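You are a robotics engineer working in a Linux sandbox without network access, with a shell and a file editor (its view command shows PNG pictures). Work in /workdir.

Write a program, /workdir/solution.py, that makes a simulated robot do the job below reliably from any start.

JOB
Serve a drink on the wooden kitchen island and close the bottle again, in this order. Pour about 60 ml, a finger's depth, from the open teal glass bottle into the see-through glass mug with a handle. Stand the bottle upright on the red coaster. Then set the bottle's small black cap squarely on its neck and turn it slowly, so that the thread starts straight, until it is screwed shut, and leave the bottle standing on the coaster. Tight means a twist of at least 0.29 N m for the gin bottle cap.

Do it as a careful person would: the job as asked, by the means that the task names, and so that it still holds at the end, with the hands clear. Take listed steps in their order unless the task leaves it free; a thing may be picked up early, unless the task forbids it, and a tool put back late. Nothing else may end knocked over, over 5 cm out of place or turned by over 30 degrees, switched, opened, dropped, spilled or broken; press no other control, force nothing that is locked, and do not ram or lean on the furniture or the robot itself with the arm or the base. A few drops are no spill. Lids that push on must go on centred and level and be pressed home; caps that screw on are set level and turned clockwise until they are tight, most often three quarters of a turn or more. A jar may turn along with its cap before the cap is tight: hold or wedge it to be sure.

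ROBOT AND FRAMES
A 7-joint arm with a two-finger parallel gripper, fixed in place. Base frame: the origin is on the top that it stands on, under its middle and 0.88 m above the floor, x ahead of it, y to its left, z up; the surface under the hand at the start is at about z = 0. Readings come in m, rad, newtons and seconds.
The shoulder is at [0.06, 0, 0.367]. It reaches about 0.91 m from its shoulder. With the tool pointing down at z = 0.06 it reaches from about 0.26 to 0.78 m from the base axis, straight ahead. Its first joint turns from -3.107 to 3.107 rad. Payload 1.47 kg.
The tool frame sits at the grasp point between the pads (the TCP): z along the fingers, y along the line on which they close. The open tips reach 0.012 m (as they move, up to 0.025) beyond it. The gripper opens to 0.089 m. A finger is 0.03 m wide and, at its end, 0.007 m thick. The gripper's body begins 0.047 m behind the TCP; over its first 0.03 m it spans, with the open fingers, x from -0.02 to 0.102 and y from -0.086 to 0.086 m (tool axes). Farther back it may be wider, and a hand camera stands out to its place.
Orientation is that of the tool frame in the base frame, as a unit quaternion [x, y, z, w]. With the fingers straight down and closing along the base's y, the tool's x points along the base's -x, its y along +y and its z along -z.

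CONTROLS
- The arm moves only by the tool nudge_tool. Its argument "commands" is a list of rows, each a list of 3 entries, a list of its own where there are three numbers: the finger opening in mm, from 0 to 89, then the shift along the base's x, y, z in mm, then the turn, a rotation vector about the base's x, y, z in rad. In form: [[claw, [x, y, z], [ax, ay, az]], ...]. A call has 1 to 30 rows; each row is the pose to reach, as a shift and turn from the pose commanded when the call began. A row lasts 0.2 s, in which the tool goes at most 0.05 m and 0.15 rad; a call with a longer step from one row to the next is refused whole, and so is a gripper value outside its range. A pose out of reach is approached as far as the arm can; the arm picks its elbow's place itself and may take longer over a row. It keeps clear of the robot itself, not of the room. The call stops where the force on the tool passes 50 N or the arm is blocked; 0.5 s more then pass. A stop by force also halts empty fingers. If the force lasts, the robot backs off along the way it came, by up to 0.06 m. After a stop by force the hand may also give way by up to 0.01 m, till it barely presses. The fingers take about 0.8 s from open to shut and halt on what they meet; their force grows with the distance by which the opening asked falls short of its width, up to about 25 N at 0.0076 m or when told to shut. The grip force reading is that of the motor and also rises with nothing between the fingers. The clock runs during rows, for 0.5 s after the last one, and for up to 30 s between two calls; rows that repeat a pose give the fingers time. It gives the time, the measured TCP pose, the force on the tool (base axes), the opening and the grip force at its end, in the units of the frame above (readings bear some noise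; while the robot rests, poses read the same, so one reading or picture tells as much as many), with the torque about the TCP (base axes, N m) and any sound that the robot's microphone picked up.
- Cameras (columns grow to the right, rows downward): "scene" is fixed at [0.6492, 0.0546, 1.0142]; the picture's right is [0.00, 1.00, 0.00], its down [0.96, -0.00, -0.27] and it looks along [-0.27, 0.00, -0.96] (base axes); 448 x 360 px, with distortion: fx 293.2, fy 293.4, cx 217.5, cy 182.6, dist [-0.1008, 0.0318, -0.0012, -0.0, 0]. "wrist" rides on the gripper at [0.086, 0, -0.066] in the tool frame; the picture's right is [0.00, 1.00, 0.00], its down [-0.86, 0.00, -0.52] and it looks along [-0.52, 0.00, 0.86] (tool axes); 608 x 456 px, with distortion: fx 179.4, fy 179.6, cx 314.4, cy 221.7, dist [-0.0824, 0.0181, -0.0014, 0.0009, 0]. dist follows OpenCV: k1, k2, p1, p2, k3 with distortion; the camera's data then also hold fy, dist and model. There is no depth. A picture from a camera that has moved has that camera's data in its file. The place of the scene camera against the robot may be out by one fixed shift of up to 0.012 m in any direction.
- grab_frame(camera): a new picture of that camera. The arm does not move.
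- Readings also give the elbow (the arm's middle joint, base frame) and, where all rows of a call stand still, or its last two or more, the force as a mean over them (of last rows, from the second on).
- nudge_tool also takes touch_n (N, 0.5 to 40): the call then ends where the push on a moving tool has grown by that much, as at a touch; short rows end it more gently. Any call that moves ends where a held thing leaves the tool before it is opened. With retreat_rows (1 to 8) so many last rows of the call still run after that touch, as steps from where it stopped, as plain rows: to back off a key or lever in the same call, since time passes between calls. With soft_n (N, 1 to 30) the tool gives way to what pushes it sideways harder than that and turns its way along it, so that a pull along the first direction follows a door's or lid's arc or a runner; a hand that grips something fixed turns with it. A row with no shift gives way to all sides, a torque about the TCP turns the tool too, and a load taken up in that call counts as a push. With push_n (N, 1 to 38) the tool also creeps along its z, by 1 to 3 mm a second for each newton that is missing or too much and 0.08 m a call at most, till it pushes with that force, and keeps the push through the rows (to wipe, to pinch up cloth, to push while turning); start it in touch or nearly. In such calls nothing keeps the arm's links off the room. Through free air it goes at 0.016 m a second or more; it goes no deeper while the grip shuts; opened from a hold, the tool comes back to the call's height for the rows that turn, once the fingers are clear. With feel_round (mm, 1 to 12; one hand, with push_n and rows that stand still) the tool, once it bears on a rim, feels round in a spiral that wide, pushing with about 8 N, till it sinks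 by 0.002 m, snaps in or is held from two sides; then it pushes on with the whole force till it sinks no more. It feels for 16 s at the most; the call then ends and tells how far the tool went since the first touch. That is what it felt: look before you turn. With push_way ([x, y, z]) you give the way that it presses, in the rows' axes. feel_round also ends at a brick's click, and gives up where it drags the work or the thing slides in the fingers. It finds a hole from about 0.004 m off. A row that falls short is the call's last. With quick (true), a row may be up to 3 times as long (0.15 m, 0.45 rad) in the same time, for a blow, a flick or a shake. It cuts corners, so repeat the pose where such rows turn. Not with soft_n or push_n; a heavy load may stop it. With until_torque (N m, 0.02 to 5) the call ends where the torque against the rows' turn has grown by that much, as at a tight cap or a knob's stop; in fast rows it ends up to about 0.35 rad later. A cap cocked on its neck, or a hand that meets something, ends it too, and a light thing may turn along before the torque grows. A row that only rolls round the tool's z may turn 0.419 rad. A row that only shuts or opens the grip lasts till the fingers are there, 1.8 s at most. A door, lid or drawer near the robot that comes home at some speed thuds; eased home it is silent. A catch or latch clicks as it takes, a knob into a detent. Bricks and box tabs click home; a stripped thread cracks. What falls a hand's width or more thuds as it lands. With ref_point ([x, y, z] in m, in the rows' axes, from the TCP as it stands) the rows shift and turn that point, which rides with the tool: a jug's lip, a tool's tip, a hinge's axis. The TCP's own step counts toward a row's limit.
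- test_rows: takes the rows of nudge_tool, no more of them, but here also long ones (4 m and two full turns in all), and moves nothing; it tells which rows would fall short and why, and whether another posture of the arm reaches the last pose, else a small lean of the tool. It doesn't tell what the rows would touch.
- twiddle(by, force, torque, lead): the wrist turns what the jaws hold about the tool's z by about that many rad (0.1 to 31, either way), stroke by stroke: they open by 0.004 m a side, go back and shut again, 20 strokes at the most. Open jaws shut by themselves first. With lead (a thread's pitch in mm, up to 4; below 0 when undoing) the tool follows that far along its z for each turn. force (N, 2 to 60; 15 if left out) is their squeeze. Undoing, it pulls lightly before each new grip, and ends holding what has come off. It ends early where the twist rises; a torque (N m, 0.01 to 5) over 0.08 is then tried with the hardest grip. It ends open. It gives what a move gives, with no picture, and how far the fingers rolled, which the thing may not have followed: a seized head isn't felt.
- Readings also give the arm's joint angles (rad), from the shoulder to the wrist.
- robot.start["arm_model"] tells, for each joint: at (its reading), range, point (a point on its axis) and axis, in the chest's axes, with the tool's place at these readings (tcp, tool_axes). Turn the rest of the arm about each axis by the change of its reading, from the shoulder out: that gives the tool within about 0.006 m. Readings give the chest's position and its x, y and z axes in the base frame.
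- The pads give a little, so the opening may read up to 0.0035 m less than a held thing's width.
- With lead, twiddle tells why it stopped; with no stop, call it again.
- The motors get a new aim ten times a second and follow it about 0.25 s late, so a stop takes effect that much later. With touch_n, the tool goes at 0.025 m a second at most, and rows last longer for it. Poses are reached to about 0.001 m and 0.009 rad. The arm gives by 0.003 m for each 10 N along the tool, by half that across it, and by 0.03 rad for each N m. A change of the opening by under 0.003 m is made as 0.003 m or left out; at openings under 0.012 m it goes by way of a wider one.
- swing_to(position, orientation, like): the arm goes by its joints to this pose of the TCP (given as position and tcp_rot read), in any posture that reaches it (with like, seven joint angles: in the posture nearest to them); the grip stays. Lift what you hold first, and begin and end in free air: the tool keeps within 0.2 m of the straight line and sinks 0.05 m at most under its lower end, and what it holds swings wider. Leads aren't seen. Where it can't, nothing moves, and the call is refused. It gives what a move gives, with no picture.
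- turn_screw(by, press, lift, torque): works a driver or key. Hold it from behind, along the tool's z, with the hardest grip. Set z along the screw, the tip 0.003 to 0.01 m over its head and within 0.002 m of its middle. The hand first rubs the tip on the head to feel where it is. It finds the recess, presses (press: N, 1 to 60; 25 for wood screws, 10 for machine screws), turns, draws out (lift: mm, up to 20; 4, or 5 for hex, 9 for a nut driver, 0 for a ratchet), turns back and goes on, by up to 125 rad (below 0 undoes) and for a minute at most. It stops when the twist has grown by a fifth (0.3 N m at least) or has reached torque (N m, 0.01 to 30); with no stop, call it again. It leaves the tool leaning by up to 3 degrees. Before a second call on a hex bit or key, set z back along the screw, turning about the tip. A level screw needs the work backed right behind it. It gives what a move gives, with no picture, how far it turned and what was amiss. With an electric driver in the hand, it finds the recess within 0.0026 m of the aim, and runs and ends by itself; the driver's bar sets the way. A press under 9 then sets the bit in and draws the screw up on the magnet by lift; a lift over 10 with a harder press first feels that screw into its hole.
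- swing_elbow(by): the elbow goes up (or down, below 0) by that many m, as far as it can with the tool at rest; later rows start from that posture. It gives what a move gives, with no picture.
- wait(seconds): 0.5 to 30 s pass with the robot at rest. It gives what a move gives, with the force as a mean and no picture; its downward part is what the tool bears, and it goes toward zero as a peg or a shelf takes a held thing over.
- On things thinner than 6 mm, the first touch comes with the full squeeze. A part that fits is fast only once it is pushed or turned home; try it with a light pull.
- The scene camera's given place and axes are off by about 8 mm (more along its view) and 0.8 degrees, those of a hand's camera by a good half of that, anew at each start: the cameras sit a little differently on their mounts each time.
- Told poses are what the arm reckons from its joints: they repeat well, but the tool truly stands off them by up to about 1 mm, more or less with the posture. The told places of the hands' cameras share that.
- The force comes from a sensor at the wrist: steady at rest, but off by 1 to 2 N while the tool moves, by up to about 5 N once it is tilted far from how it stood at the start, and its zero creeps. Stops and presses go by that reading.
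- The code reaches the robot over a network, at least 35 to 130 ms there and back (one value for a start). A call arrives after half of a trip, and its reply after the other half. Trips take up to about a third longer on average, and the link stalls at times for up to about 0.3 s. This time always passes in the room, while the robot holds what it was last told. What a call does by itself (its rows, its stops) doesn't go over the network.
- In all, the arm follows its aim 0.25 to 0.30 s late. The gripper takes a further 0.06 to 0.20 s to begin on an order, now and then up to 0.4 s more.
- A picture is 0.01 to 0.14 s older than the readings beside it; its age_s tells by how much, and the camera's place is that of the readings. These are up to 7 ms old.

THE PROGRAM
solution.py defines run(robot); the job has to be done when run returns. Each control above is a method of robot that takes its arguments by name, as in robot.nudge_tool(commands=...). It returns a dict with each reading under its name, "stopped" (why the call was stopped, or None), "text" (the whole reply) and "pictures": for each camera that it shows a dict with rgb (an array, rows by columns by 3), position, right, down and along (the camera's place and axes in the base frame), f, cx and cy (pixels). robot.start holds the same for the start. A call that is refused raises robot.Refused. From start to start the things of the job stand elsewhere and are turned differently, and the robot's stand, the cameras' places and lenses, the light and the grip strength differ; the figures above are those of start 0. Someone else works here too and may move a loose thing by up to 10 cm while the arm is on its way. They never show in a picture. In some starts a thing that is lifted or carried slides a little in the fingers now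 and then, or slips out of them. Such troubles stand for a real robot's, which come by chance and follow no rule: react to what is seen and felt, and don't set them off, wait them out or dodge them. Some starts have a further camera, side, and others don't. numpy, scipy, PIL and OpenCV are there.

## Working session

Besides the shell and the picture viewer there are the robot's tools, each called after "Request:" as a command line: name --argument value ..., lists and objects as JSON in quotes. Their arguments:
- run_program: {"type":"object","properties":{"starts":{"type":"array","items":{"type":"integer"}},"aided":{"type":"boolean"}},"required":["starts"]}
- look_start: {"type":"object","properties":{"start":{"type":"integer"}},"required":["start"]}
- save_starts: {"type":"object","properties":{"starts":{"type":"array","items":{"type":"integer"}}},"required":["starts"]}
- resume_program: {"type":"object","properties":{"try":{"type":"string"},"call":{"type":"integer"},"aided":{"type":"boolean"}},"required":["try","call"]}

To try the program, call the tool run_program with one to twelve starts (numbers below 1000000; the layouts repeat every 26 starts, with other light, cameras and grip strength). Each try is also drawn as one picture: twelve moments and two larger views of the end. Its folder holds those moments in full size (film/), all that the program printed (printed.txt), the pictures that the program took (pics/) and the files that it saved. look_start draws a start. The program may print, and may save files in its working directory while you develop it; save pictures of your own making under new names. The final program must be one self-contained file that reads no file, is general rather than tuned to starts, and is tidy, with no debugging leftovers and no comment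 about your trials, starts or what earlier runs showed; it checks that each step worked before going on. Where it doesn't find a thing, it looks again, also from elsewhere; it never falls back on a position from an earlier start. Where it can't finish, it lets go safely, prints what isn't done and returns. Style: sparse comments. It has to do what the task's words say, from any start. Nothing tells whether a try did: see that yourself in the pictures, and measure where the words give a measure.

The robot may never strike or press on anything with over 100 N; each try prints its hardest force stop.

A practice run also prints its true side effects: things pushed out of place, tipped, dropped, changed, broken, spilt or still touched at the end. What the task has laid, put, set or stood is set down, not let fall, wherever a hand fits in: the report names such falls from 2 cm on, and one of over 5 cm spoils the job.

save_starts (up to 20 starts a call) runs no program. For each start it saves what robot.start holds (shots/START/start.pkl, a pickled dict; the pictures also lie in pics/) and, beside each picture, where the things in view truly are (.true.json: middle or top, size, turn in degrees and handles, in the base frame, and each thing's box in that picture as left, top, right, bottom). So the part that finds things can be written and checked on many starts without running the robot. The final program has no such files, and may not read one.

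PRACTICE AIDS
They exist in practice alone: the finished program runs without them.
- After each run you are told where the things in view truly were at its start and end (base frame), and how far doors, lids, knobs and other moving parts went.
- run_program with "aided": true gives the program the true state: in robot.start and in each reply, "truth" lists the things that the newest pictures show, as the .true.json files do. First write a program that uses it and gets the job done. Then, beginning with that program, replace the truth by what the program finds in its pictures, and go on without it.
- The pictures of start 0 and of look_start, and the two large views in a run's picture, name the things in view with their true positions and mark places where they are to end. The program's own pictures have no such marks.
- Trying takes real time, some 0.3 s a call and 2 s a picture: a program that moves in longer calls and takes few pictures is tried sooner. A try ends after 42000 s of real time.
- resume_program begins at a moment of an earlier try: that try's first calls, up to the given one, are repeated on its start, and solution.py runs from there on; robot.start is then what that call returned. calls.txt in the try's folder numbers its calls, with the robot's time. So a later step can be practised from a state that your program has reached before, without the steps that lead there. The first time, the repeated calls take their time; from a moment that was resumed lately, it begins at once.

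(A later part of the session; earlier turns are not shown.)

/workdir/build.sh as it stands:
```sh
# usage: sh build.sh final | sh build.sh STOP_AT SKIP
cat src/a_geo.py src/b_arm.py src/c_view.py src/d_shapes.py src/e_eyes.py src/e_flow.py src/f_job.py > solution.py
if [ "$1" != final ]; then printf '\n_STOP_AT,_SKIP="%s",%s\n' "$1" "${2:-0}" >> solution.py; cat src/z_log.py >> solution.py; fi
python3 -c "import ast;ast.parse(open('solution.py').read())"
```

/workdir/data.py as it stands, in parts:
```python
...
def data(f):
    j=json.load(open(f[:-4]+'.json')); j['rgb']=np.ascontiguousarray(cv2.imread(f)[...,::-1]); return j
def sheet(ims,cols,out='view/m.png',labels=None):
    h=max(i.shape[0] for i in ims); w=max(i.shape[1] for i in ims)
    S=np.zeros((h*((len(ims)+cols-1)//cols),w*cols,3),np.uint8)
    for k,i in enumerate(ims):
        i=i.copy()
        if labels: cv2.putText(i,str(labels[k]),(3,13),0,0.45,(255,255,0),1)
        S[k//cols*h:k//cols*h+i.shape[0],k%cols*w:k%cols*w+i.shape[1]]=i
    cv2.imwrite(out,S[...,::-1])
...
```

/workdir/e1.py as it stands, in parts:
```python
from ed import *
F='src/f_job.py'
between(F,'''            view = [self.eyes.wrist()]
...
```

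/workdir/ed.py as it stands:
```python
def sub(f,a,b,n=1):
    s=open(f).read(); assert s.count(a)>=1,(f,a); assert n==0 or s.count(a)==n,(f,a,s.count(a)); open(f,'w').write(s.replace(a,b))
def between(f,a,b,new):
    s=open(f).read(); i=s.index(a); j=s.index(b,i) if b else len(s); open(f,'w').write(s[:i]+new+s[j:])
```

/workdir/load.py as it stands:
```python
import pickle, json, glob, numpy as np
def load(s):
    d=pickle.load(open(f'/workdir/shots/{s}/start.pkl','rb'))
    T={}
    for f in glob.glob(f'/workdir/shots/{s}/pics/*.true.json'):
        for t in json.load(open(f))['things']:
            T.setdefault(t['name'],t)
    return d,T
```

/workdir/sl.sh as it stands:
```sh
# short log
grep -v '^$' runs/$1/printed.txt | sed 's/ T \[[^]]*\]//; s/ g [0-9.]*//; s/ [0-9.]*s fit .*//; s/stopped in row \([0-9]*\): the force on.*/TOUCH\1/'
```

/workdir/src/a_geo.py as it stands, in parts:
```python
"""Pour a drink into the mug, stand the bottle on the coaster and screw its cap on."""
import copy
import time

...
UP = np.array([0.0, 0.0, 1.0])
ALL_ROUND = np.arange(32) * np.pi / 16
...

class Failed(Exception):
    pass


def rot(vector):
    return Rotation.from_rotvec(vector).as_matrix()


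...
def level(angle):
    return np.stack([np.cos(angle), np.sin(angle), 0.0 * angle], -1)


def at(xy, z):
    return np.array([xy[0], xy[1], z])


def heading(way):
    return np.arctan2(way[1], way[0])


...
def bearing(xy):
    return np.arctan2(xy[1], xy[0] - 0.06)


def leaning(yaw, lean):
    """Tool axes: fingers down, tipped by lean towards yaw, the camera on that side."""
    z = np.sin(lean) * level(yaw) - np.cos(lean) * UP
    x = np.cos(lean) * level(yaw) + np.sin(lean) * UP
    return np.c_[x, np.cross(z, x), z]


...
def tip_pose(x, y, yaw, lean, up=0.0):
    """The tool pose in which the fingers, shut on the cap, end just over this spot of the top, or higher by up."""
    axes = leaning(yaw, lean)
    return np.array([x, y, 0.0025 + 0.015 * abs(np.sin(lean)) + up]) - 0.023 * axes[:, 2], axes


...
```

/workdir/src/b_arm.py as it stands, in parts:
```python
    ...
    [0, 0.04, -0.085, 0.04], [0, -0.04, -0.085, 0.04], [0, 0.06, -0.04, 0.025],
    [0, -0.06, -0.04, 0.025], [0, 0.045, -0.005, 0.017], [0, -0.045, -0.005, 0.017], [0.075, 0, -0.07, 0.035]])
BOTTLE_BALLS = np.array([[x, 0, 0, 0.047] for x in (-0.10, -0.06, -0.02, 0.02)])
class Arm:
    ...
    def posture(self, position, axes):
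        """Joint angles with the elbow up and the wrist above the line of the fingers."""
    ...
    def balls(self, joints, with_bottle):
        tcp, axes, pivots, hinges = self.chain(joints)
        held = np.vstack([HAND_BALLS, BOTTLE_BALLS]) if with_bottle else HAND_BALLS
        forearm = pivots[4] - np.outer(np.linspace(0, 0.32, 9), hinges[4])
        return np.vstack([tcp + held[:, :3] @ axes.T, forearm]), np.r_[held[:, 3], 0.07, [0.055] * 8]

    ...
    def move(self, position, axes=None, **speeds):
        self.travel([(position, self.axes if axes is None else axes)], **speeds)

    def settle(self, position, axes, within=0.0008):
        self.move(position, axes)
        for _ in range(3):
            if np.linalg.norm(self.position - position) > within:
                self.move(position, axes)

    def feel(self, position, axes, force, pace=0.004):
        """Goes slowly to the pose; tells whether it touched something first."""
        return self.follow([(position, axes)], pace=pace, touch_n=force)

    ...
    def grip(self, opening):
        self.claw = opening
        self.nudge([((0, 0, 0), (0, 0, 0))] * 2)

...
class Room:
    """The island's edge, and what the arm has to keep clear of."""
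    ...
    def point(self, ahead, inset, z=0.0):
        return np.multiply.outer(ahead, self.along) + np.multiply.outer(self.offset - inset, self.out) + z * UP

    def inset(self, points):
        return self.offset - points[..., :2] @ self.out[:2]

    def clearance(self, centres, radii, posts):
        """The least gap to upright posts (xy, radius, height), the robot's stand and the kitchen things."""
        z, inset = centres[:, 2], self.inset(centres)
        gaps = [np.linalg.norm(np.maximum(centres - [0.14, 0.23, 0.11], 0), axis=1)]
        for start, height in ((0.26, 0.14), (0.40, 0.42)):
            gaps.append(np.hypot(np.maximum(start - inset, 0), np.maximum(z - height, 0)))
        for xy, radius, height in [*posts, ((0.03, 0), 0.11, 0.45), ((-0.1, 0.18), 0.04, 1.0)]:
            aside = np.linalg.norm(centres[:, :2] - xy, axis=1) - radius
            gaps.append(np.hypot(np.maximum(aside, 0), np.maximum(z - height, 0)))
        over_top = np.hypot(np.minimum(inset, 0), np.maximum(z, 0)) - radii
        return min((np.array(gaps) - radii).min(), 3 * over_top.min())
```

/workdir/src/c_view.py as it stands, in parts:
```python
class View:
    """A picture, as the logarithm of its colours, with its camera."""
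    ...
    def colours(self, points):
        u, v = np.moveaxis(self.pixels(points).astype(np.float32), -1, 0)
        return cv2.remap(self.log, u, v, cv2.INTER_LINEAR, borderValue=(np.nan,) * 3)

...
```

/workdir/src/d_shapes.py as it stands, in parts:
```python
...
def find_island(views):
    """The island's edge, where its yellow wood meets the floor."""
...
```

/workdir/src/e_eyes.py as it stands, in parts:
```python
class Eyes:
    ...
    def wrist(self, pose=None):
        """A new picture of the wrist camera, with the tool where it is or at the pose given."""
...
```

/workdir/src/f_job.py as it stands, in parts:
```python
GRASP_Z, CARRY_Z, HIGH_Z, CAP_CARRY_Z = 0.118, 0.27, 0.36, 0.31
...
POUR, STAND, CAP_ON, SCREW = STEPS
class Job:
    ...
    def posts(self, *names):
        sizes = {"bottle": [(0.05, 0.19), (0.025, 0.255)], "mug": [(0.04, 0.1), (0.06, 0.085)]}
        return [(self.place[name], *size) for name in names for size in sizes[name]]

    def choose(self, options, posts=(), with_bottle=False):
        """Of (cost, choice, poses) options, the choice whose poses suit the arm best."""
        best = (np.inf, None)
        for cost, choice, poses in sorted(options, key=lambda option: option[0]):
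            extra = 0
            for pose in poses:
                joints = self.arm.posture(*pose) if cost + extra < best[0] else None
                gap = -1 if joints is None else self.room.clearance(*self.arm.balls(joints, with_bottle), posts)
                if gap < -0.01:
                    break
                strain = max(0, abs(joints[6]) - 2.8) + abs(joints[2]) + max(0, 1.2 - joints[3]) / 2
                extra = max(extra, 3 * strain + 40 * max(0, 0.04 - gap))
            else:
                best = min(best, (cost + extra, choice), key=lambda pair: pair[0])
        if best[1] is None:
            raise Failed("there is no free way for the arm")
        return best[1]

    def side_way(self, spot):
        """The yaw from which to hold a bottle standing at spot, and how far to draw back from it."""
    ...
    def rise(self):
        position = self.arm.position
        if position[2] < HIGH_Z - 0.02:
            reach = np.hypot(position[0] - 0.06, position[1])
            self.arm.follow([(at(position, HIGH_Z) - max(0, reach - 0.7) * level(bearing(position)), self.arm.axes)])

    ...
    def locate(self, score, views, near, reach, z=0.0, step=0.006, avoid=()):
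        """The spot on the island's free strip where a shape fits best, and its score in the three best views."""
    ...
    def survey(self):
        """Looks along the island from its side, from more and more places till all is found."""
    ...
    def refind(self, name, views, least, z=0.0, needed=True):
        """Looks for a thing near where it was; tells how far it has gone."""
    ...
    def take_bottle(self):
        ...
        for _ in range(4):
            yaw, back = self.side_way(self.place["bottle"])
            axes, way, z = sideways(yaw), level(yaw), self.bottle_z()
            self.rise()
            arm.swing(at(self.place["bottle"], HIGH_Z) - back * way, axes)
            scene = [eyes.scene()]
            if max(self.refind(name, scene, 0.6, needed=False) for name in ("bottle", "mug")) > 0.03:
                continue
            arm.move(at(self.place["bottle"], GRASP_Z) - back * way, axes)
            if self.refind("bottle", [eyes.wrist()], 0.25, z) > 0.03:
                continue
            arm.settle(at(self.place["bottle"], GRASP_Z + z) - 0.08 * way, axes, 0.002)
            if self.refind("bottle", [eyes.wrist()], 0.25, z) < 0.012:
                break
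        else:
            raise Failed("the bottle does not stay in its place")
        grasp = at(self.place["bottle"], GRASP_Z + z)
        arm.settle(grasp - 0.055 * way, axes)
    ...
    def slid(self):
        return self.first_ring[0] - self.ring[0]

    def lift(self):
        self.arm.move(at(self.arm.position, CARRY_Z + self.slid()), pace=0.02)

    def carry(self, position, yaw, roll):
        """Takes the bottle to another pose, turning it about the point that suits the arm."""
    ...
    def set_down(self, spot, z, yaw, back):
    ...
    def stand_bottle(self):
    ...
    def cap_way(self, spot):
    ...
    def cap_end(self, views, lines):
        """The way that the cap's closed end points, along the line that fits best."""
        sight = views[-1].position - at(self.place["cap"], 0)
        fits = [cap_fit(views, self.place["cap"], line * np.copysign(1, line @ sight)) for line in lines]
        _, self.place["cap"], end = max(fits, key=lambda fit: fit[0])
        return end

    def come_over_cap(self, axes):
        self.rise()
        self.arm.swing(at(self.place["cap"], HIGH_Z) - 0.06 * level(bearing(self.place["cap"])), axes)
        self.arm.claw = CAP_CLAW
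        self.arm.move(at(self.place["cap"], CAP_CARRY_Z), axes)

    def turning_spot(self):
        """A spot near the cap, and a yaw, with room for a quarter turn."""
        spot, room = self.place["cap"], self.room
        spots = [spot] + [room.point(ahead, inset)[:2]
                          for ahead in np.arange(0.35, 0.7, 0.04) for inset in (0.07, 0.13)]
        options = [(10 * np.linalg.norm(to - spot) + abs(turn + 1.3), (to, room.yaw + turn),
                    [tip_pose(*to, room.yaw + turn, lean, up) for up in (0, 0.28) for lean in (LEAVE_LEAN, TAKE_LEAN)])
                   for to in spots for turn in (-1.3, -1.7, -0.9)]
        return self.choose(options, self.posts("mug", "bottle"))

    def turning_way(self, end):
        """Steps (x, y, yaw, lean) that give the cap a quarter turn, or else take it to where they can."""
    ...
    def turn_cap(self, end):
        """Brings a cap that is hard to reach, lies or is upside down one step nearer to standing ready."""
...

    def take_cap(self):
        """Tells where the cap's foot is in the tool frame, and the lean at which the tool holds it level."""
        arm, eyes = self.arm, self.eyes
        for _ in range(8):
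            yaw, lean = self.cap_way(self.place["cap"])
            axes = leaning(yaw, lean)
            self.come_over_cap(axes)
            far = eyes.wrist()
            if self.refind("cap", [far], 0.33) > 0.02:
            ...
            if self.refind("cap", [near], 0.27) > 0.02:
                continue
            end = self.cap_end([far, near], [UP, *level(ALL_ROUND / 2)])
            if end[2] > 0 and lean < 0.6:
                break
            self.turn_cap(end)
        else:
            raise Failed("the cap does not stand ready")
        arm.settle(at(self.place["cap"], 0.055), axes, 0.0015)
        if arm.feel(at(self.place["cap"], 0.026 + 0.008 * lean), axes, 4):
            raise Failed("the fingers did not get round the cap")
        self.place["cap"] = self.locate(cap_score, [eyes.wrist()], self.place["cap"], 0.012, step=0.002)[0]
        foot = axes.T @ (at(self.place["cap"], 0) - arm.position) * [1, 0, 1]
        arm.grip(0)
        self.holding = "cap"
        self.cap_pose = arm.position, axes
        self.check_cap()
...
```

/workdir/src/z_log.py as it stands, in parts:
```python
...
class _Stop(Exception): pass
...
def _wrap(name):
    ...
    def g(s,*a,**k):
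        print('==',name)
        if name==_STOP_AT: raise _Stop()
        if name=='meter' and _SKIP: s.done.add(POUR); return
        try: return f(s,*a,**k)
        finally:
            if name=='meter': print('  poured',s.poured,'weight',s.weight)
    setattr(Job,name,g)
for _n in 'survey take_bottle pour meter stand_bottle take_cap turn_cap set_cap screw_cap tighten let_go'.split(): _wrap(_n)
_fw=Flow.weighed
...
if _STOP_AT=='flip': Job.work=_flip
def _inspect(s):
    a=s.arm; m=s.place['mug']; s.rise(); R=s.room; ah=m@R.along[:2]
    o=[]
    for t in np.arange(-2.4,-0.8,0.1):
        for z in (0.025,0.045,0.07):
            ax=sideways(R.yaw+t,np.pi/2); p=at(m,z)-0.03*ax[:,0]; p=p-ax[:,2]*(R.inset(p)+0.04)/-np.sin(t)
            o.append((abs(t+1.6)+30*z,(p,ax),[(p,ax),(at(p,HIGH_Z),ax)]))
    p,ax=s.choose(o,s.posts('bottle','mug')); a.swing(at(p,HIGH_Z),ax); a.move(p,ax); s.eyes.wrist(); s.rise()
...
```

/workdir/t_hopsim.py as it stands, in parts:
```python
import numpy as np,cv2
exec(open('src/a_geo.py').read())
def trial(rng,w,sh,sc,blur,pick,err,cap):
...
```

```bash
cd /workdir && cat > t_200.py <<'E'
for f in 'a_geo b_arm c_view d_shapes e_eyes e_flow f_job'.split(): exec(open('src/%s.py'%f).read())
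import data as D
from load import load
np.set_printoptions(precision=3,suppress=True,linewidth=200)
class Rb: pass
d,T=load(0); r=Rb(); r.start=d; job=Job(r)
P='runs/029_start200/pics/'
job.room=find_island([View(D.data(P+f)) for f in ('001_wrist.png','002_scene.png')]); print(job.room.yaw,job.room.offset)
V=[View(D.data(P+f)) for f in ('090_wrist.png','093_wrist.png','095_wrist.png','098_wrist.png')]
sh=np.array([-8.3,3.3,8.3])/1000
for v in V: v.position=v.position+v.axes@job.eyes.mount_axes.T@sh
spot,v=job.locate(cap_score,V,job.room.point(0.55,0.16),(0.42,0.16),step=0.007,avoid=[((0,0),0.27)]); print(spot,v,np.hypot(spot[0]-0.06,spot[1]))
job.place=dict(bottle=np.array([0.526,-0.018]),mug=np.array([0.25,0.118]),cap=spot)
try: print('way',job.cap_way(spot))
except Failed: print('noway')
for end in [UP,-UP,*level(np.arange(4)*np.pi/4)]:
    try: print(job.turning_way(end)[[0,-1]].ravel())
    except Failed: print('none')
for lean in (0.65,0.8,1.0,1.12,1.2,1.3):
    p=tip_pose(*spot,bearing(spot),lean); q=job.arm.posture(*p)
    print(lean,q, None if q is None else job.room.clearance(*job.arm.balls(q,False),job.posts('bottle','mug')))
E
python3 t_200.py
```

```text
-4.218847493575595e-15 0.168
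[ 0.859 -0.072] 0.7198687861622782 0.8023390894129491
noway
[ 0.859 -0.072 -0.907  0.8    0.67   0.098 -1.3    0.8  ]
[ 0.859 -0.072 -0.907  0.8    0.67   0.098 -1.3    0.8  ]
none
none
none
none
0.65 [-0.09   1.314  0.     1.12   0.     0.057 -0.   ] -0.04
0.8 [-0.09   1.335  0.     1.201  0.    -0.195 -0.   ] -0.04771051480635558
1.0 [-0.09   1.429  0.     1.196 -0.    -0.483 -0.   ] -0.055
1.12 [-0.09   1.519  0.     1.127 -0.    -0.625 -0.   ] -0.055
1.2 None None
1.3 None None
```

View /workdir/runs/029_start200/pics/098_wrist.png

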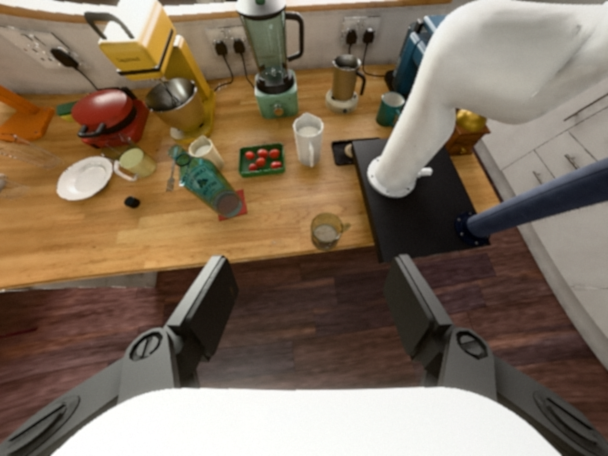

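```bash
cd /workdir && python3 - <<'E'
from ed import *
sub('src/a_geo.py','''class Failed(Exception):
    pass
''','''class Failed(Exception):
    pass


class NoWay(Failed):
    pass
''')
sub('src/a_geo.py','import copy\n','import contextlib\nimport copy\n')
f='src/f_job.py'
sub(f,'raise Failed("there is no free way for the arm")','raise NoWay("there is no free way for the arm")')
sub(f,'''        sizes = {"bottle": [(0.05, 0.19), (0.025, 0.255)], "mug": [(0.04, 0.1), (0.06, 0.085)]}
        return [(self.place[name], *size) for name in names for size in sizes[name]]
''','''        """Upright posts that stand for things; the coaster's keep room for the bottle."""
        mug, bottle = [(0.04, 0.1), (0.06, 0.085)], [(0.05, 0.19), (0.025, 0.255)]
        return [(self.place[name], *size) for name in names for size in (mug if name == "mug" else bottle)]
''')
sub(f,'''                   for to in spots for turn in (-1.3, -1.7, -0.9)]
        return self.choose(options, self.posts("mug", "bottle"))
''','''                   for to in spots for turn in (-1.3, -1.7, -0.9)]
        return self.choose(options, self.posts("mug", "bottle", "coaster"))
''')
sub(f,'''            arm.move(at(self.place["bottle"], GRASP_Z) - back * way, axes)
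''','''            arm.claw = 89
            arm.move(at(self.place["bottle"], GRASP_Z) - back * way, axes)
''')
between(f,'    def take_cap(self):','        arm.settle(at(self.place["cap"], 0.055)','''    def sight_cap(self):
        """Looks at the cap from close by; tells where its closed end points, and the tool's yaw and lean."""
        for _ in range(4):
            yaw, lean = self.cap_way(self.place["cap"])
            self.come_over_cap(leaning(yaw, lean))
            far = self.eyes.wrist()
            if self.refind("cap", [far], 0.33) > 0.02:
                continue
            self.arm.move(at(self.place["cap"], 0.09), leaning(yaw, lean), pace=0.03)
            near = self.eyes.wrist()
            if self.refind("cap", [near], 0.27) < 0.02:
                return self.cap_end([far, near], [UP, *level(ALL_ROUND / 2)]), yaw, lean
        raise Failed("the cap does not stay in its place")

    def spare_spot(self):
        """A free spot for the bottle that leaves the arm a way to the cap."""
        cap, trial = self.place["cap"], copy.copy(self)
        spots = [self.room.point(ahead, inset)[:2] for ahead in np.arange(0.35, 0.8, 0.06) for inset in (0.07, 0.19)]
        for spot in sorted(spots, key=lambda spot: -abs(bearing(spot) - bearing(cap))):
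            if min(np.linalg.norm(spot - self.place[name]) for name in ("mug", "coaster", "cap")) > 0.125:
                trial.place = {**self.place, "bottle": spot}
                with contextlib.suppress(NoWay):
                    trial.cap_way(cap)
                    trial.side_way(spot)
                    trial.turning_way(level(bearing(cap)))
                    return spot
        raise Failed("the cap is out of reach")

    def free_cap(self):
        """Stands the bottle aside for as long as it takes to fetch the cap from behind it."""
        spot = self.spare_spot()
        yaw, back = self.side_way(spot)
        self.done.discard(STAND)
        self.take_bottle()
        self.lift()
        self.carry(at(spot, CARRY_Z + self.slid()), yaw, 0)
        self.set_down(spot, 0.0, yaw, back)
        self.turn_cap(self.sight_cap()[0])
        self.take_bottle()
        self.stand_bottle()

    def take_cap(self):
        """Tells where the cap's foot is in the tool frame, and the lean at which the tool holds it level."""
        arm, eyes = self.arm, self.eyes
        for _ in range(7):
            try:
                end, yaw, lean = self.sight_cap()
                if end[2] > 0 and lean < 0.6:
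                    break
                self.turn_cap(end)
            except NoWay:
                self.free_cap()
        else:
            raise Failed("the cap does not stand ready")
        axes = leaning(yaw, lean)
''')
sub('src/z_log.py',"take_cap turn_cap set_cap","take_cap turn_cap free_cap set_cap")
E
cat > t_free.py <<'E'
for f in 'a_geo b_arm c_view d_shapes e_eyes e_flow f_job'.split(): exec(open('src/%s.py'%f).read())
from load import load
import sys
np.set_printoptions(precision=2,suppress=True,linewidth=200)
class Rb: pass
d,T=load(0); r=Rb(); r.start=d; job=Job(r); job.room=Room(0.0,0.16)
L=[((0.526,-0.018),(0.25,0.118)),((0.507,0.1),(0.31,0.07)),((0.49,0.02),(0.37,0.0))][int(sys.argv[1])]
rng=np.random.default_rng(1)
for spot in [[0.859,-0.072],[0.86,0.0],[0.86,0.1],[0.88,0.05],[0.8,-0.07],[0.7,-0.07]]+[np.add(L[0],o) for o in ((0.07,0),(0.09,0),(0.05,0.05),(0.05,-0.05),(-0.07,0),(0,-0.07))]:
    spot=np.array(spot); job.place=dict(bottle=np.array(L[0]),coaster=np.array(L[0]),mug=np.array(L[1]),cap=spot); t=time.time(); out=''
    def ends():
        o=''
        for end in [UP,*level(np.arange(4)*np.pi/4)]:
            try: s=job.turning_way(end); o+='+'; ends.to=s[-1,:2]
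            except NoWay: o+='-'
        return o
    try: job.cap_way(spot); out=ends()
    except NoWay: out='noway'
    if out!='+++++':
        try:
            t=time.time(); b=job.spare_spot(); out+=' spare %s %.0fs '%(b,time.time()-t); job.place['bottle']=b; out+=ends()
            job.place.update(bottle=job.place['coaster'],cap=ends.to); out+=' to %s way %s'%(ends.to,np.array(job.cap_way(ends.to)))
        except Failed as e: out+=' %s %.0fs'%(e,time.time()-t)
    print(spot,out,flush=True)
E
(timeout 560 python3 t_free.py 0 > /tmp/f0.txt 2>&1 &  timeout 560 python3 t_free.py 1 > /tmp/f1.txt 2>&1; wait); cat /tmp/f0.txt; echo; cat /tmp/f1.txt
```

```text
[ 0.86 -0.07] noway the cap is out of reach 4s
[0.86 0.  ] +++++
[0.86 0.1 ] +++++
[0.88 0.05] +++++
[ 0.8  -0.07] +++++
[ 0.7  -0.07] +++++
[ 0.6  -0.02] noway spare [0.41 0.09] 0s +++++ to [0.67 0.09] way [0.15 0.  ]
[ 0.62 -0.02] noway spare [0.41 0.09] 0s +++++ to [0.67 0.09] way [0.15 0.  ]
[0.58 0.03] +++++
[ 0.58 -0.07] noway spare [0.41 0.09] 1s +++++ to [0.67 0.09] way [0.15 0.  ]
[ 0.46 -0.02] +++++
[ 0.53 -0.09] noway spare [0.41 0.09] 1s +++++ to [0.63 0.09] way [0.16 0.  ]

[ 0.86 -0.07] noway the cap is out of reach 5s
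[0.86 0.  ] +++++
[0.86 0.1 ] +++++
[0.88 0.05] ----- spare [ 0.41 -0.03] 1s +++++ to [0.67 0.09] way [1.9  0.35]
[ 0.8  -0.07] +++++
[ 0.7  -0.07] +++++
[0.58 0.1 ] noway spare [ 0.41 -0.03] 0s +++++ to [0.67 0.09] way [1.9  0.35]
[0.6 0.1] noway spare [ 0.41 -0.03] 0s +++++ to [0.67 0.09] way [1.9  0.35]
[0.56 0.15] noway spare [ 0.41 -0.03] 0s +++++ to [0.67 0.09] way [1.9  0.35]
[0.56 0.05] noway spare [ 0.41 -0.03] 0s +++++ to [0.67 0.09] way [1.9  0.35]
[0.44 0.1 ] noway spare [ 0.41 -0.03] 0s +++++ to [0.67 0.09] way [1.9  0.35]
[0.51 0.03] noway the cap is out of reach 1s
```

```bash
cd /workdir && sed -i 's/\[0, 0.045, -0.005, 0.017\], \[0, -0.045, -0.005, 0.017\]/[0, 0.034, -0.005, 0.017], [0, -0.034, -0.005, 0.017]/' src/b_arm.py && cat > t_why.py <<'E'
for f in 'a_geo b_arm c_view d_shapes e_eyes e_flow f_job'.split(): exec(open('src/%s.py'%f).read())
from load import load
np.set_printoptions(precision=3,suppress=True,linewidth=200)
class Rb: pass
d,T=load(0); r=Rb(); r.start=d; job=Job(r); job.room=Room(0.0,0.165)
spot=np.array([0.859,-0.072]); job.place=dict(bottle=np.array([0.41,0.095]),coaster=np.array([0.526,-0.018]),mug=np.array([0.25,0.118]),cap=spot)
for lean in (0.5,0.65,0.8,1.12):
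  for aside in (0,-0.25,-0.5,-0.75,-1.0):
    o=[]
    for p in [tip_pose(*spot,bearing(spot)+aside,lean)]+[(at(spot,z),leaning(bearing(spot)+aside,lean)) for z in (0.09,0.21,0.31)]:
        q=job.arm.posture(*p)
        if q is None: o.append('  reach  '); continue
        c,rr=job.arm.balls(q,False); g=[job.room.clearance(c[i:i+1],rr[i:i+1],job.posts('bottle','mug')) for i in range(len(rr))]
        o.append('%.3f(%2d)'%(min(g),np.argmin(g)))
    print(lean,aside,*o)
E
python3 t_why.py
```

```text
0.5 0 -0.040( 4) -0.025( 6) 0.057( 8) 0.080( 6)
0.5 -0.25 -0.037( 4) -0.025( 6) 0.057( 8) 0.088( 6)
0.5 -0.5 -0.025( 6) -0.025( 6) 0.057( 8)   reach  
0.5 -0.75   reach     reach     reach     reach  
0.5 -1.0   reach     reach     reach     reach  
0.65 0 -0.040( 4) -0.025( 6) 0.057( 8) 0.080( 6)
0.65 -0.25 -0.033( 4) -0.025( 6) 0.057( 8) 0.089( 6)
0.65 -0.5 -0.025( 6) -0.025( 6) 0.057( 8) 0.102( 6)
0.65 -0.75 -0.015(10) -0.024( 6) 0.057( 8) 0.115(10)
0.65 -1.0   reach     reach     reach     reach  
0.8 0 -0.040( 4) -0.031( 4) 0.057( 8) 0.081( 6)
0.8 -0.25 -0.029( 4) -0.029( 4) 0.056( 8) 0.091( 6)
0.8 -0.5 -0.025( 6) -0.025( 6) 0.056( 8) 0.104( 6)
0.8 -0.75 -0.008( 6) -0.021( 6) 0.057( 8) 0.119( 6)
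0.8 -1.0   reach     reach     reach     reach  
1.12 0 -0.040( 4) -0.040( 4) 0.048(11) 0.081( 6)
1.12 -0.25 -0.048(18) -0.029( 4) 0.055( 8) 0.093( 6)
1.12 -0.5 -0.029(17) -0.025( 6) 0.055( 8) 0.108( 6)
1.12 -0.75 0.000( 6) -0.015( 6) 0.055( 8) 0.125( 6)
1.12 -1.0   reach     reach   0.056( 8) 0.134( 8)
```

```bash
cd /workdir && cat > t_ortho.py <<'E'
for f in 'a_geo b_arm c_view d_shapes e_eyes e_flow f_job'.split(): exec(open('src/%s.py'%f).read())
import data as D
P='runs/029_start200/pics/'; room=Room(0,0.168); ims=[]
for f in ('095_wrist.png','096_scene.png'):
    v=View(D.data(P+f))
    a,i=np.meshgrid(np.arange(0.15,1.1,0.001),np.arange(0.4,-0.02,-0.001))
    im=np.clip(np.nan_to_num(np.exp(v.colours(room.point(a,i)))-12),0,255).astype(np.uint8)
    for ins in (0.26,0.30): im[int((0.4-ins)*1000),::4]=(0,255,255)
    for x in np.arange(0.2,1.1,0.1): cv2.putText(im,'%.1f'%x,(int((x-0.15)*1000),410),0,0.4,(255,255,255),1)
    ims.append(im)
D.sheet(ims,1)
E
python3 t_ortho.py
```

```text
(no output)
```

View /workdir/view/m.png

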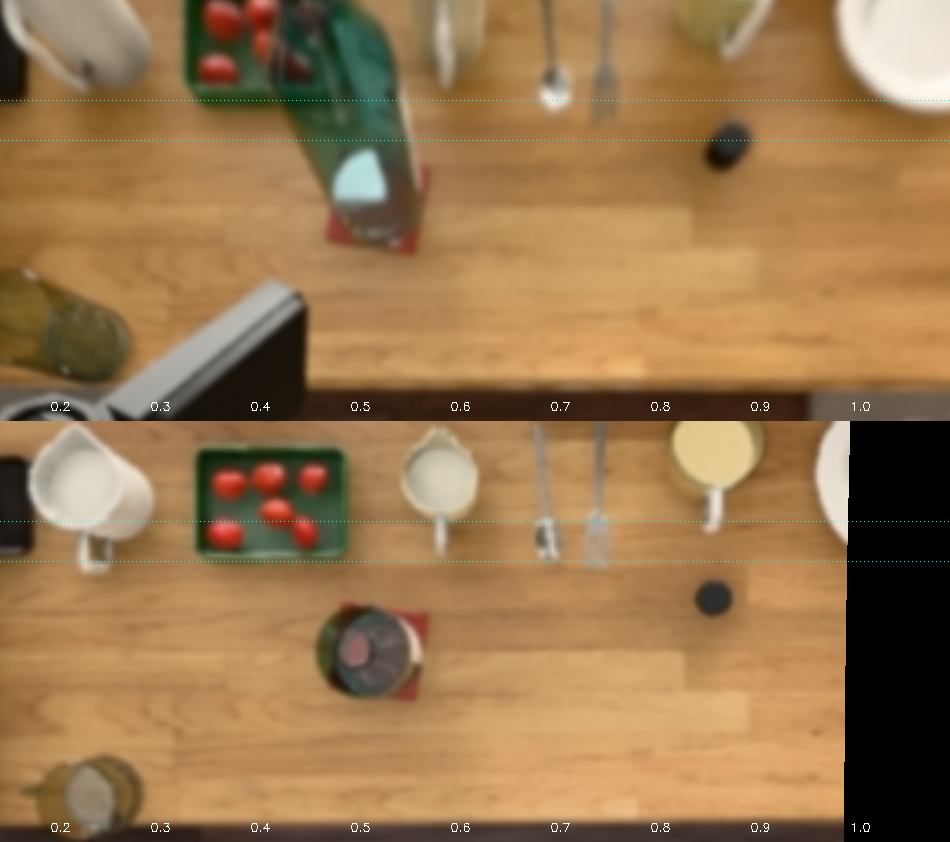

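```bash
cd /workdir && sed -i 's/\[0, 0.034, -0.005, 0.017\], \[0, -0.034, -0.005, 0.017\]/[0, 0.045, -0.005, 0.017], [0, -0.045, -0.005, 0.017]/' src/b_arm.py && python3 - <<'E'
from ed import *
sub('src/b_arm.py','''        for start, height in ((0.26, 0.14), (0.40, 0.42)):
''','''        for start, height in ((np.where(centres @ self.along > 0.7, 0.28, 0.26), 0.14), (0.40, 0.42)):
''')
sub('src/z_log.py',"def _inspect(s):",'''_work=Job.work
def _near(s):
    if not getattr(s,'prepared',0):
        s.survey(); a=s.arm; R=s.room; rng=np.random.default_rng(int(a.robot.start['pictures']['scene']['rgb'].sum()))
        s.take_bottle(); s.done.add(POUR); home=s.place['bottle'].copy(); y=heading(a.axes[:,2])
        sp=R.point(0.6,0.07)[:2]
        s.set_down(home,0.0,y,0.12)
        foot,lean=s.take_cap(); s.prepared=1
        for k in range(200):
            to=s.place['coaster']+rng.uniform(0.085,0.1)*level(R.yaw+rng.uniform(-2.5,2.5))[:2]
            if not 0.03<R.inset(to)<0.23: continue
            tr=copy.copy(s); tr.place={**s.place,'bottle':s.place['coaster']}
            try: tr.cap_way(to); continue
            except NoWay: pass
            try: yaw=s.choose([(abs(t),bearing(to)+t,[(at(to,z),leaning(bearing(to)+t,lean)) for z in (0.025,0.12,0.31)]) for t in np.arange(-1.75,1.8,0.25)],s.posts('mug','bottle')); break
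            except NoWay: pass
        else: print('NO SPOT'); raise _Stop()
        ax=leaning(yaw,lean); p=at(to,0)-ax@foot; print('PUT',to)
        a.move(at(p,0.31),ax); a.move(p+0.02*UP,ax); a.feel(p-0.005*UP,ax,3); a.grip(66); s.holding=None; s.rise(); a.grip(89)
    _work(s)
if _STOP_AT=='near': Job.work=_near
def _inspect(s):''')
sub('src/z_log.py',"""        s.take_bottle(); s.done.add(POUR); home=s.place['bottle'].copy(); y=heading(a.axes[:,2])
        sp=R.point(0.6,0.07)[:2]
        s.set_down(home,0.0,y,0.12)
""","""        s.done.add(POUR)
""")
E
python3 t_200.py | head -9; sh build.sh near 1
```

```text
-4.218847493575595e-15 0.168
[ 0.859 -0.072] 0.7198687861622782 0.8023390894129491
way (np.float64(-0.8396082204930073), 0.65)Traceback (most recent call last):
  File "/workdir/t_200.py", line 17, in <module>
    try: print(job.turning_way(end)[[0,-1]].ravel())
               ~~~~~~~~~~~~~~~^^^^^
  File "<string>", line 352, in turning_way
  File "<string>", line 348, in turning_spot
  File "<string>", line 42, in posts
KeyError: 'coaster'
```

Request:
run_program --starts '[61,62,63,64,65,66]' --aided true

```text
start 61: the program ran to its end; ended at 302 s after 200 calls; force stops 0; side effects: none; picture: runs/030_start61/film.png
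truly, at the start (base frame, m): gin bottle middle [0.65, -0.031, 0.122], turned -179.0 degrees; glass mug middle [0.335, 0.051, 0.05], turned -147.0 degrees; coaster middle [0.512, 0.108, 0.003], turned -13.0 degrees
truly, at the end (base frame, m): gin bottle middle [0.522, 0.114, 0.128], turned 119.0 degrees; glass mug middle [0.335, 0.051, 0.05], turned -147.0 degrees; coaster middle [0.519, 0.109, 0.003], turned -15.0 degrees; gin bottle cap middle [0.522, 0.114, 0.241], turned -2.0 degrees; strawberry middle [0.452, -0.141, 0.015], turned -105.0 degrees; strawberry middle [0.373, -0.139, 0.015], turned -3.0 degrees; strawberry middle [0.425, -0.161, 0.016], turned 22.0 degrees; cream jug middle [0.59, -0.173, 0.045], turned 90.0 degrees; punnet middle [0.42, -0.17, 0.015], turned 0.0 degrees; strawberry middle [0.461, -0.194, 0.016], turned -20.0 degrees; strawberry middle [0.417, -0.195, 0.017], turned -13.0 degrees; milk jug middle [0.26, -0.162, 0.065], turned 90.0 degrees; strawberry middle [0.378, -0.189, 0.017], turned 1.0 degrees
truly, parts that move: mixer whisk turns from 0 (shut) to 360 (open) degrees: -0 at the start, -0 to -0 on the way, -0 at the end; blender speed dial turns from 0 (shut) to 120 (open) degrees: 0 at the start, 0 to 0 on the way, 0 at the end

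start 62: the program ran to its end; ended at 276 s after 185 calls; force stops 0; side effects: none; picture: runs/030_start62/film.png
truly, at the start (base frame, m): gin bottle middle [0.623, 0.081, 0.122], turned -81.0 degrees; glass mug middle [0.25, 0.036, 0.05], turned 52.0 degrees; coaster middle [0.5, -0.02, 0.003], turned 0.0 degrees
truly, at the end (base frame, m): gin bottle middle [0.504, -0.019, 0.127], turned -159.0 degrees; glass mug middle [0.25, 0.036, 0.05], turned 52.0 degrees; coaster middle [0.502, -0.02, 0.003], turned -3.0 degrees; gin bottle cap middle [0.504, -0.019, 0.24], turned -47.0 degrees; strawberry middle [0.452, -0.141, 0.015], turned -105.0 degrees; strawberry middle [0.425, -0.161, 0.016], turned 22.0 degrees; strawberry middle [0.373, -0.139, 0.015], turned -3.0 degrees; cream jug middle [0.59, -0.173, 0.045], turned 90.0 degrees; punnet middle [0.42, -0.17, 0.015], turned 0.0 degrees; strawberry middle [0.461, -0.194, 0.016], turned -20.0 degrees; strawberry middle [0.417, -0.195, 0.017], turned -13.0 degrees; strawberry middle [0.378, -0.189, 0.017], turned 1.0 degrees; milk jug middle [0.26, -0.162, 0.065], turned 90.0 degrees; teaspoon middle [0.69, -0.18, 0.004], turned 85.0 degrees; blender lid middle [0.35, -0.45, 0.3], turned 180.0 degrees
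truly, parts that move: mixer whisk turns from 0 (shut) to 360 (open) degrees: -0 at the start, -0 to -0 on the way, -0 at the end; mixer head turns from 0 (shut) to 52 (open) degrees: -0 at the start, -0 to -0 on the way, -0 at the end; blender speed dial turns from 0 (shut) to 120 (open) degrees: 0 at the start, 0 to 0 on the way, 0 at the end

start 63: the program ran to its end; ended at 131 s after 91 calls; force stops 0; side effects: gin bottle/cap is still touched; picture: runs/030_start63/film.png
truly, at the start (base frame, m): gin bottle middle [0.772, 0.105, 0.122], turned -92.0 degrees; glass mug middle [0.301, 0.104, 0.05], turned 3.0 degrees; coaster middle [0.524, 0.011, 0.003], turned 88.0 degrees; blender lid middle [0.35, -0.45, 0.3], turned 180.0 degrees; blender jug middle [0.325, -0.45, 0.203], turned -180.0 degrees; blender rotor middle [0.35, -0.45, 0.127], turned to -0.0 degrees (shut 0.0, open 360.0); milk jug middle [0.26, -0.162, 0.065], turned 90.0 degrees; blender speed dial middle [0.35, -0.362, 0.048], turned to 0.0 degrees (shut 0.0, open 120.0); strawberry middle [0.417, -0.195, 0.017], turned -13.0 degrees; strawberry middle [0.378, -0.189, 0.017], turned 1.0 degrees; mixer head middle [0.69, -0.441, 0.247], turned to -0.0 degrees (shut 0.0, open 52.0); strawberry middle [0.425, -0.161, 0.016], turned 22.0 degrees; strawberry middle [0.461, -0.194, 0.016], turned -20.0 degrees; strawberry middle [0.373, -0.139, 0.015], turned -3.0 degrees; punnet middle [0.42, -0.17, 0.015], turned 0.0 degrees; strawberry middle [0.452, -0.141, 0.015], turned -105.0 degrees
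truly, at the end (base frame, m): gin bottle middle [0.525, 0.006, 0.128], turned -126.0 degrees; glass mug middle [0.301, 0.104, 0.05], turned 3.0 degrees; coaster middle [0.524, 0.011, 0.003], turned 88.0 degrees; gin bottle cap middle [0.627, 0.069, 0.295], turned -22.0 degrees; cream jug middle [0.59, -0.173, 0.045], turned 90.0 degrees; teaspoon middle [0.69, -0.18, 0.004], turned 85.0 degrees; strawberry middle [0.452, -0.141, 0.015], turned -105.0 degrees; fork middle [0.745, -0.2, 0.002], turned 92.0 degrees; strawberry middle [0.425, -0.161, 0.016], turned 22.0 degrees; strawberry middle [0.461, -0.194, 0.016], turned -20.0 degrees; punnet middle [0.42, -0.17, 0.015], turned 0.0 degrees; batter jug middle [0.85, -0.203, 0.055], turned 90.0 degrees; strawberry middle [0.373, -0.139, 0.015], turned -3.0 degrees; strawberry middle [0.417, -0.195, 0.017], turned -13.0 degrees
truly, parts that move: blender rotor turns from 0 (shut) to 360 (open) degrees: -0 at the start, -0 to -0 on the way, -0 at the end; blender speed dial turns from 0 (shut) to 120 (open) degrees: 0 at the start, 0 to 0 on the way, 0 at the end; mixer head turns from 0 (shut) to 52 (open) degrees: -0 at the start, -0 to -0 on the way, -0 at the end; mixer whisk turns from 0 (shut) to 360 (open) degrees: -0 at the start, -0 to -0 on the way, -0 at the end

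start 64: the program ran to its end; ended at 219 s after 140 calls; force stops 0; side effects: none; picture: runs/030_start64/film.png
truly, at the start (base frame, m): gin bottle middle [0.506, 0.106, 0.122], turned -26.0 degrees; glass mug middle [0.357, 0.08, 0.05], turned 145.0 degrees; coaster middle [0.504, -0.05, 0.003], turned 92.0 degrees
truly, at the end (base frame, m): gin bottle middle [0.511, -0.072, 0.127], turned -118.0 degrees; glass mug middle [0.357, 0.08, 0.05], turned 145.0 degrees; coaster middle [0.505, -0.05, 0.003], turned 90.0 degrees; gin bottle cap middle [0.511, -0.072, 0.24], turned -8.0 degrees; strawberry middle [0.452, -0.141, 0.015], turned -105.0 degrees; strawberry middle [0.425, -0.161, 0.016], turned 22.0 degrees; strawberry middle [0.373, -0.139, 0.015], turned -3.0 degrees; cream jug middle [0.59, -0.173, 0.045], turned 90.0 degrees; strawberry middle [0.461, -0.194, 0.016], turned -20.0 degrees; punnet middle [0.42, -0.17, 0.015], turned 0.0 degrees; strawberry middle [0.417, -0.195, 0.017], turned -13.0 degrees; strawberry middle [0.378, -0.189, 0.017], turned 1.0 degrees; milk jug middle [0.26, -0.162, 0.065], turned 90.0 degrees; blender lid middle [0.35, -0.45, 0.3], turned 180.0 degrees; teaspoon middle [0.69, -0.18, 0.004], turned 85.0 degrees; blender speed dial middle [0.35, -0.362, 0.048], turned to 0.0 degrees (shut 0.0, open 120.0)
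truly, parts that move: mixer whisk turns from 0 (shut) to 360 (open) degrees: -0 at the start, -0 to -0 on the way, -0 at the end; mixer head turns from 0 (shut) to 52 (open) degrees: -0 at the start, -0 to -0 on the way, -0 at the end; blender speed dial turns from 0 (shut) to 120 (open) degrees: 0 at the start, 0 to 0 on the way, 0 at the end

start 65: the program ran to its end; ended at 22 s after 18 calls; force stops 0; side effects: gin bottle/cap is still touched; picture: runs/030_start65/film.png
truly, at the start (base frame, m): gin bottle middle [0.649, -0.017, 0.122], turned -136.0 degrees; glass mug middle [0.305, 0.098, 0.05], turned 158.0 degrees; coaster middle [0.51, -0.014, 0.003], turned -178.0 degrees; blender lid middle [0.35, -0.45, 0.3], turned 180.0 degrees; blender jug middle [0.325, -0.45, 0.203], turned -180.0 degrees; blender rotor middle [0.35, -0.45, 0.127], turned to -0.0 degrees (shut 0.0, open 360.0); milk jug middle [0.26, -0.162, 0.065], turned 90.0 degrees; blender speed dial middle [0.35, -0.362, 0.048], turned to 0.0 degrees (shut 0.0, open 120.0); strawberry middle [0.417, -0.195, 0.017], turned -13.0 degrees; strawberry middle [0.378, -0.189, 0.017], turned 1.0 degrees; mixer head middle [0.69, -0.441, 0.247], turned to -0.0 degrees (shut 0.0, open 52.0); strawberry middle [0.461, -0.194, 0.016], turned -20.0 degrees; strawberry middle [0.425, -0.161, 0.016], turned 22.0 degrees; strawberry middle [0.373, -0.139, 0.015], turned -3.0 degrees; punnet middle [0.42, -0.17, 0.015], turned 0.0 degrees; strawberry middle [0.452, -0.141, 0.015], turned -105.0 degrees
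truly, at the end (base frame, m): gin bottle middle [0.649, -0.017, 0.122], turned -136.0 degrees; glass mug middle [0.305, 0.098, 0.05], turned 158.0 degrees; coaster middle [0.51, -0.014, 0.003], turned -178.0 degrees; gin bottle cap middle [0.77, 0.03, 0.294], turned 0.0 degrees; batter jug middle [0.85, -0.203, 0.055], turned 90.0 degrees; teaspoon middle [0.69, -0.18, 0.004], turned 85.0 degrees; fork middle [0.745, -0.2, 0.002], turned 92.0 degrees; cream jug middle [0.59, -0.173, 0.045], turned 90.0 degrees
truly, parts that move: blender rotor turns from 0 (shut) to 360 (open) degrees: -0 at the start, -0 to -0 on the way, -0 at the end; blender speed dial turns from 0 (shut) to 120 (open) degrees: 0 at the start, 0 to 0 on the way, 0 at the end; mixer head turns from 0 (shut) to 52 (open) degrees: -0 at the start, -0 to -0 on the way, -0 at the end; mixer whisk turns from 0 (shut) to 360 (open) degrees: -0 at the start, -0 to -0 on the way, -0 at the end

start 66: the program ran to its end; ended at 1374 s after 749 calls; force stops 0; side effects: none; picture: runs/030_start66/film.png
truly, at the start (base frame, m): gin bottle middle [0.603, 0.084, 0.122], turned 32.0 degrees; glass mug middle [0.388, 0.07, 0.05], turned -28.0 degrees; coaster middle [0.487, -0.049, 0.003], turned -88.0 degrees
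truly, at the end (base frame, m): gin bottle middle [0.489, -0.054, 0.127], turned -59.0 degrees; glass mug middle [0.388, 0.07, 0.05], turned -28.0 degrees; coaster middle [0.488, -0.049, 0.003], turned -90.0 degrees; gin bottle cap middle [0.489, -0.054, 0.24], turned 87.0 degrees; strawberry middle [0.452, -0.141, 0.015], turned -105.0 degrees; strawberry middle [0.425, -0.161, 0.016], turned 22.0 degrees; strawberry middle [0.373, -0.139, 0.015], turned -3.0 degrees; punnet middle [0.42, -0.17, 0.015], turned 0.0 degrees; strawberry middle [0.417, -0.195, 0.017], turned -13.0 degrees; strawberry middle [0.461, -0.194, 0.016], turned -20.0 degrees; milk jug middle [0.26, -0.162, 0.065], turned 90.0 degrees; strawberry middle [0.378, -0.189, 0.017], turned 1.0 degrees; cream jug middle [0.59, -0.173, 0.045], turned 90.0 degrees; blender lid middle [0.35, -0.45, 0.3], turned 180.0 degrees; teaspoon middle [0.69, -0.18, 0.004], turned 85.0 degrees; blender speed dial middle [0.35, -0.362, 0.048], turned to 0.0 degrees (shut 0.0, open 120.0)
truly, parts that move: mixer whisk turns from 0 (shut) to 360 (open) degrees: -0 at the start, -0 to -0 on the way, -0 at the end; mixer head turns from 0 (shut) to 52 (open) degrees: -0 at the start, -0 to -0 on the way, -0 at the end; blender speed dial turns from 0 (shut) to 120 (open) degrees: 0 at the start, 0 to 0 on the way, 0 at the end
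```

```bash
cd /workdir; for s in 61 62 63 64 65 66; do echo "## $s"; sh sl.sh 030_start$s | grep -E '^==|Trouble|Not done|Traceback|Error|PUT|NO SPOT' | cut -c1-70 | sed 's/== //' | tr '\n' ';' | cut -c1-1500; echo; done
```

```text
## 61
survey;take_cap;PUT [0.60032083 0.11895929];survey;take_bottle;stand_bottle;Trouble: stopped in row 8: the held thing left the tool; the commanded;let_go;survey;take_bottle;stand_bottle;take_cap;free_cap;take_bottle;turn_cap;take_bottle;stand_bottle;set_cap;screw_cap;tighten;

## 62
survey;take_cap;PUT [ 0.58762919 -0.04774949];survey;take_bottle;stand_bottle;take_cap;free_cap;take_bottle;turn_cap;Trouble: stopped in row 18: the held thing left the tool; the commande;let_go;survey;take_bottle;stand_bottle;take_cap;set_cap;screw_cap;tighten;

## 63
survey;take_cap;free_cap;take_bottle;turn_cap;take_bottle;stand_bottle;NO SPOT;

## 64
survey;take_cap;PUT [ 0.59644486 -0.0353515 ];survey;take_bottle;stand_bottle;take_cap;turn_cap;set_cap;screw_cap;tighten;

## 65
survey;take_cap;NO SPOT;

## 66
survey;take_cap;Trouble: stopped in row 10: the held thing left the tool; the commande;let_go;survey;take_cap;turn_cap;free_cap;take_bottle;Trouble: stopped in row 5: the held thing left the tool; the commanded;let_go;survey;take_cap;turn_cap;free_cap;take_bottle;turn_cap;Trouble: stopped in row 9: the held thing left the tool; the commanded;let_go;survey;take_cap;turn_cap;Trouble: stopped in row 11: the held thing left the tool; the commande;let_go;survey;take_cap;turn_cap;turn_cap;turn_cap;turn_cap;turn_cap;turn_cap;turn_cap;Trouble: the cap does not stand ready;let_go;survey;take_cap;turn_cap;turn_cap;turn_cap;turn_cap;turn_cap;turn_cap;turn_cap;Trouble: the cap does not stand ready;let_go;survey;take_cap;turn_cap;turn_cap;turn_cap;turn_cap;turn_cap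;turn_cap;turn_cap;Trouble: the cap does not stand ready;let_go;survey;take_cap;turn_cap;turn_cap;turn_cap;turn_cap;turn_cap;turn_cap;PUT [ 0.57849897 -0.03578689];survey;take_bottle;stand_bottle;take_cap;turn_cap;set_cap;screw_cap;tighten;
```

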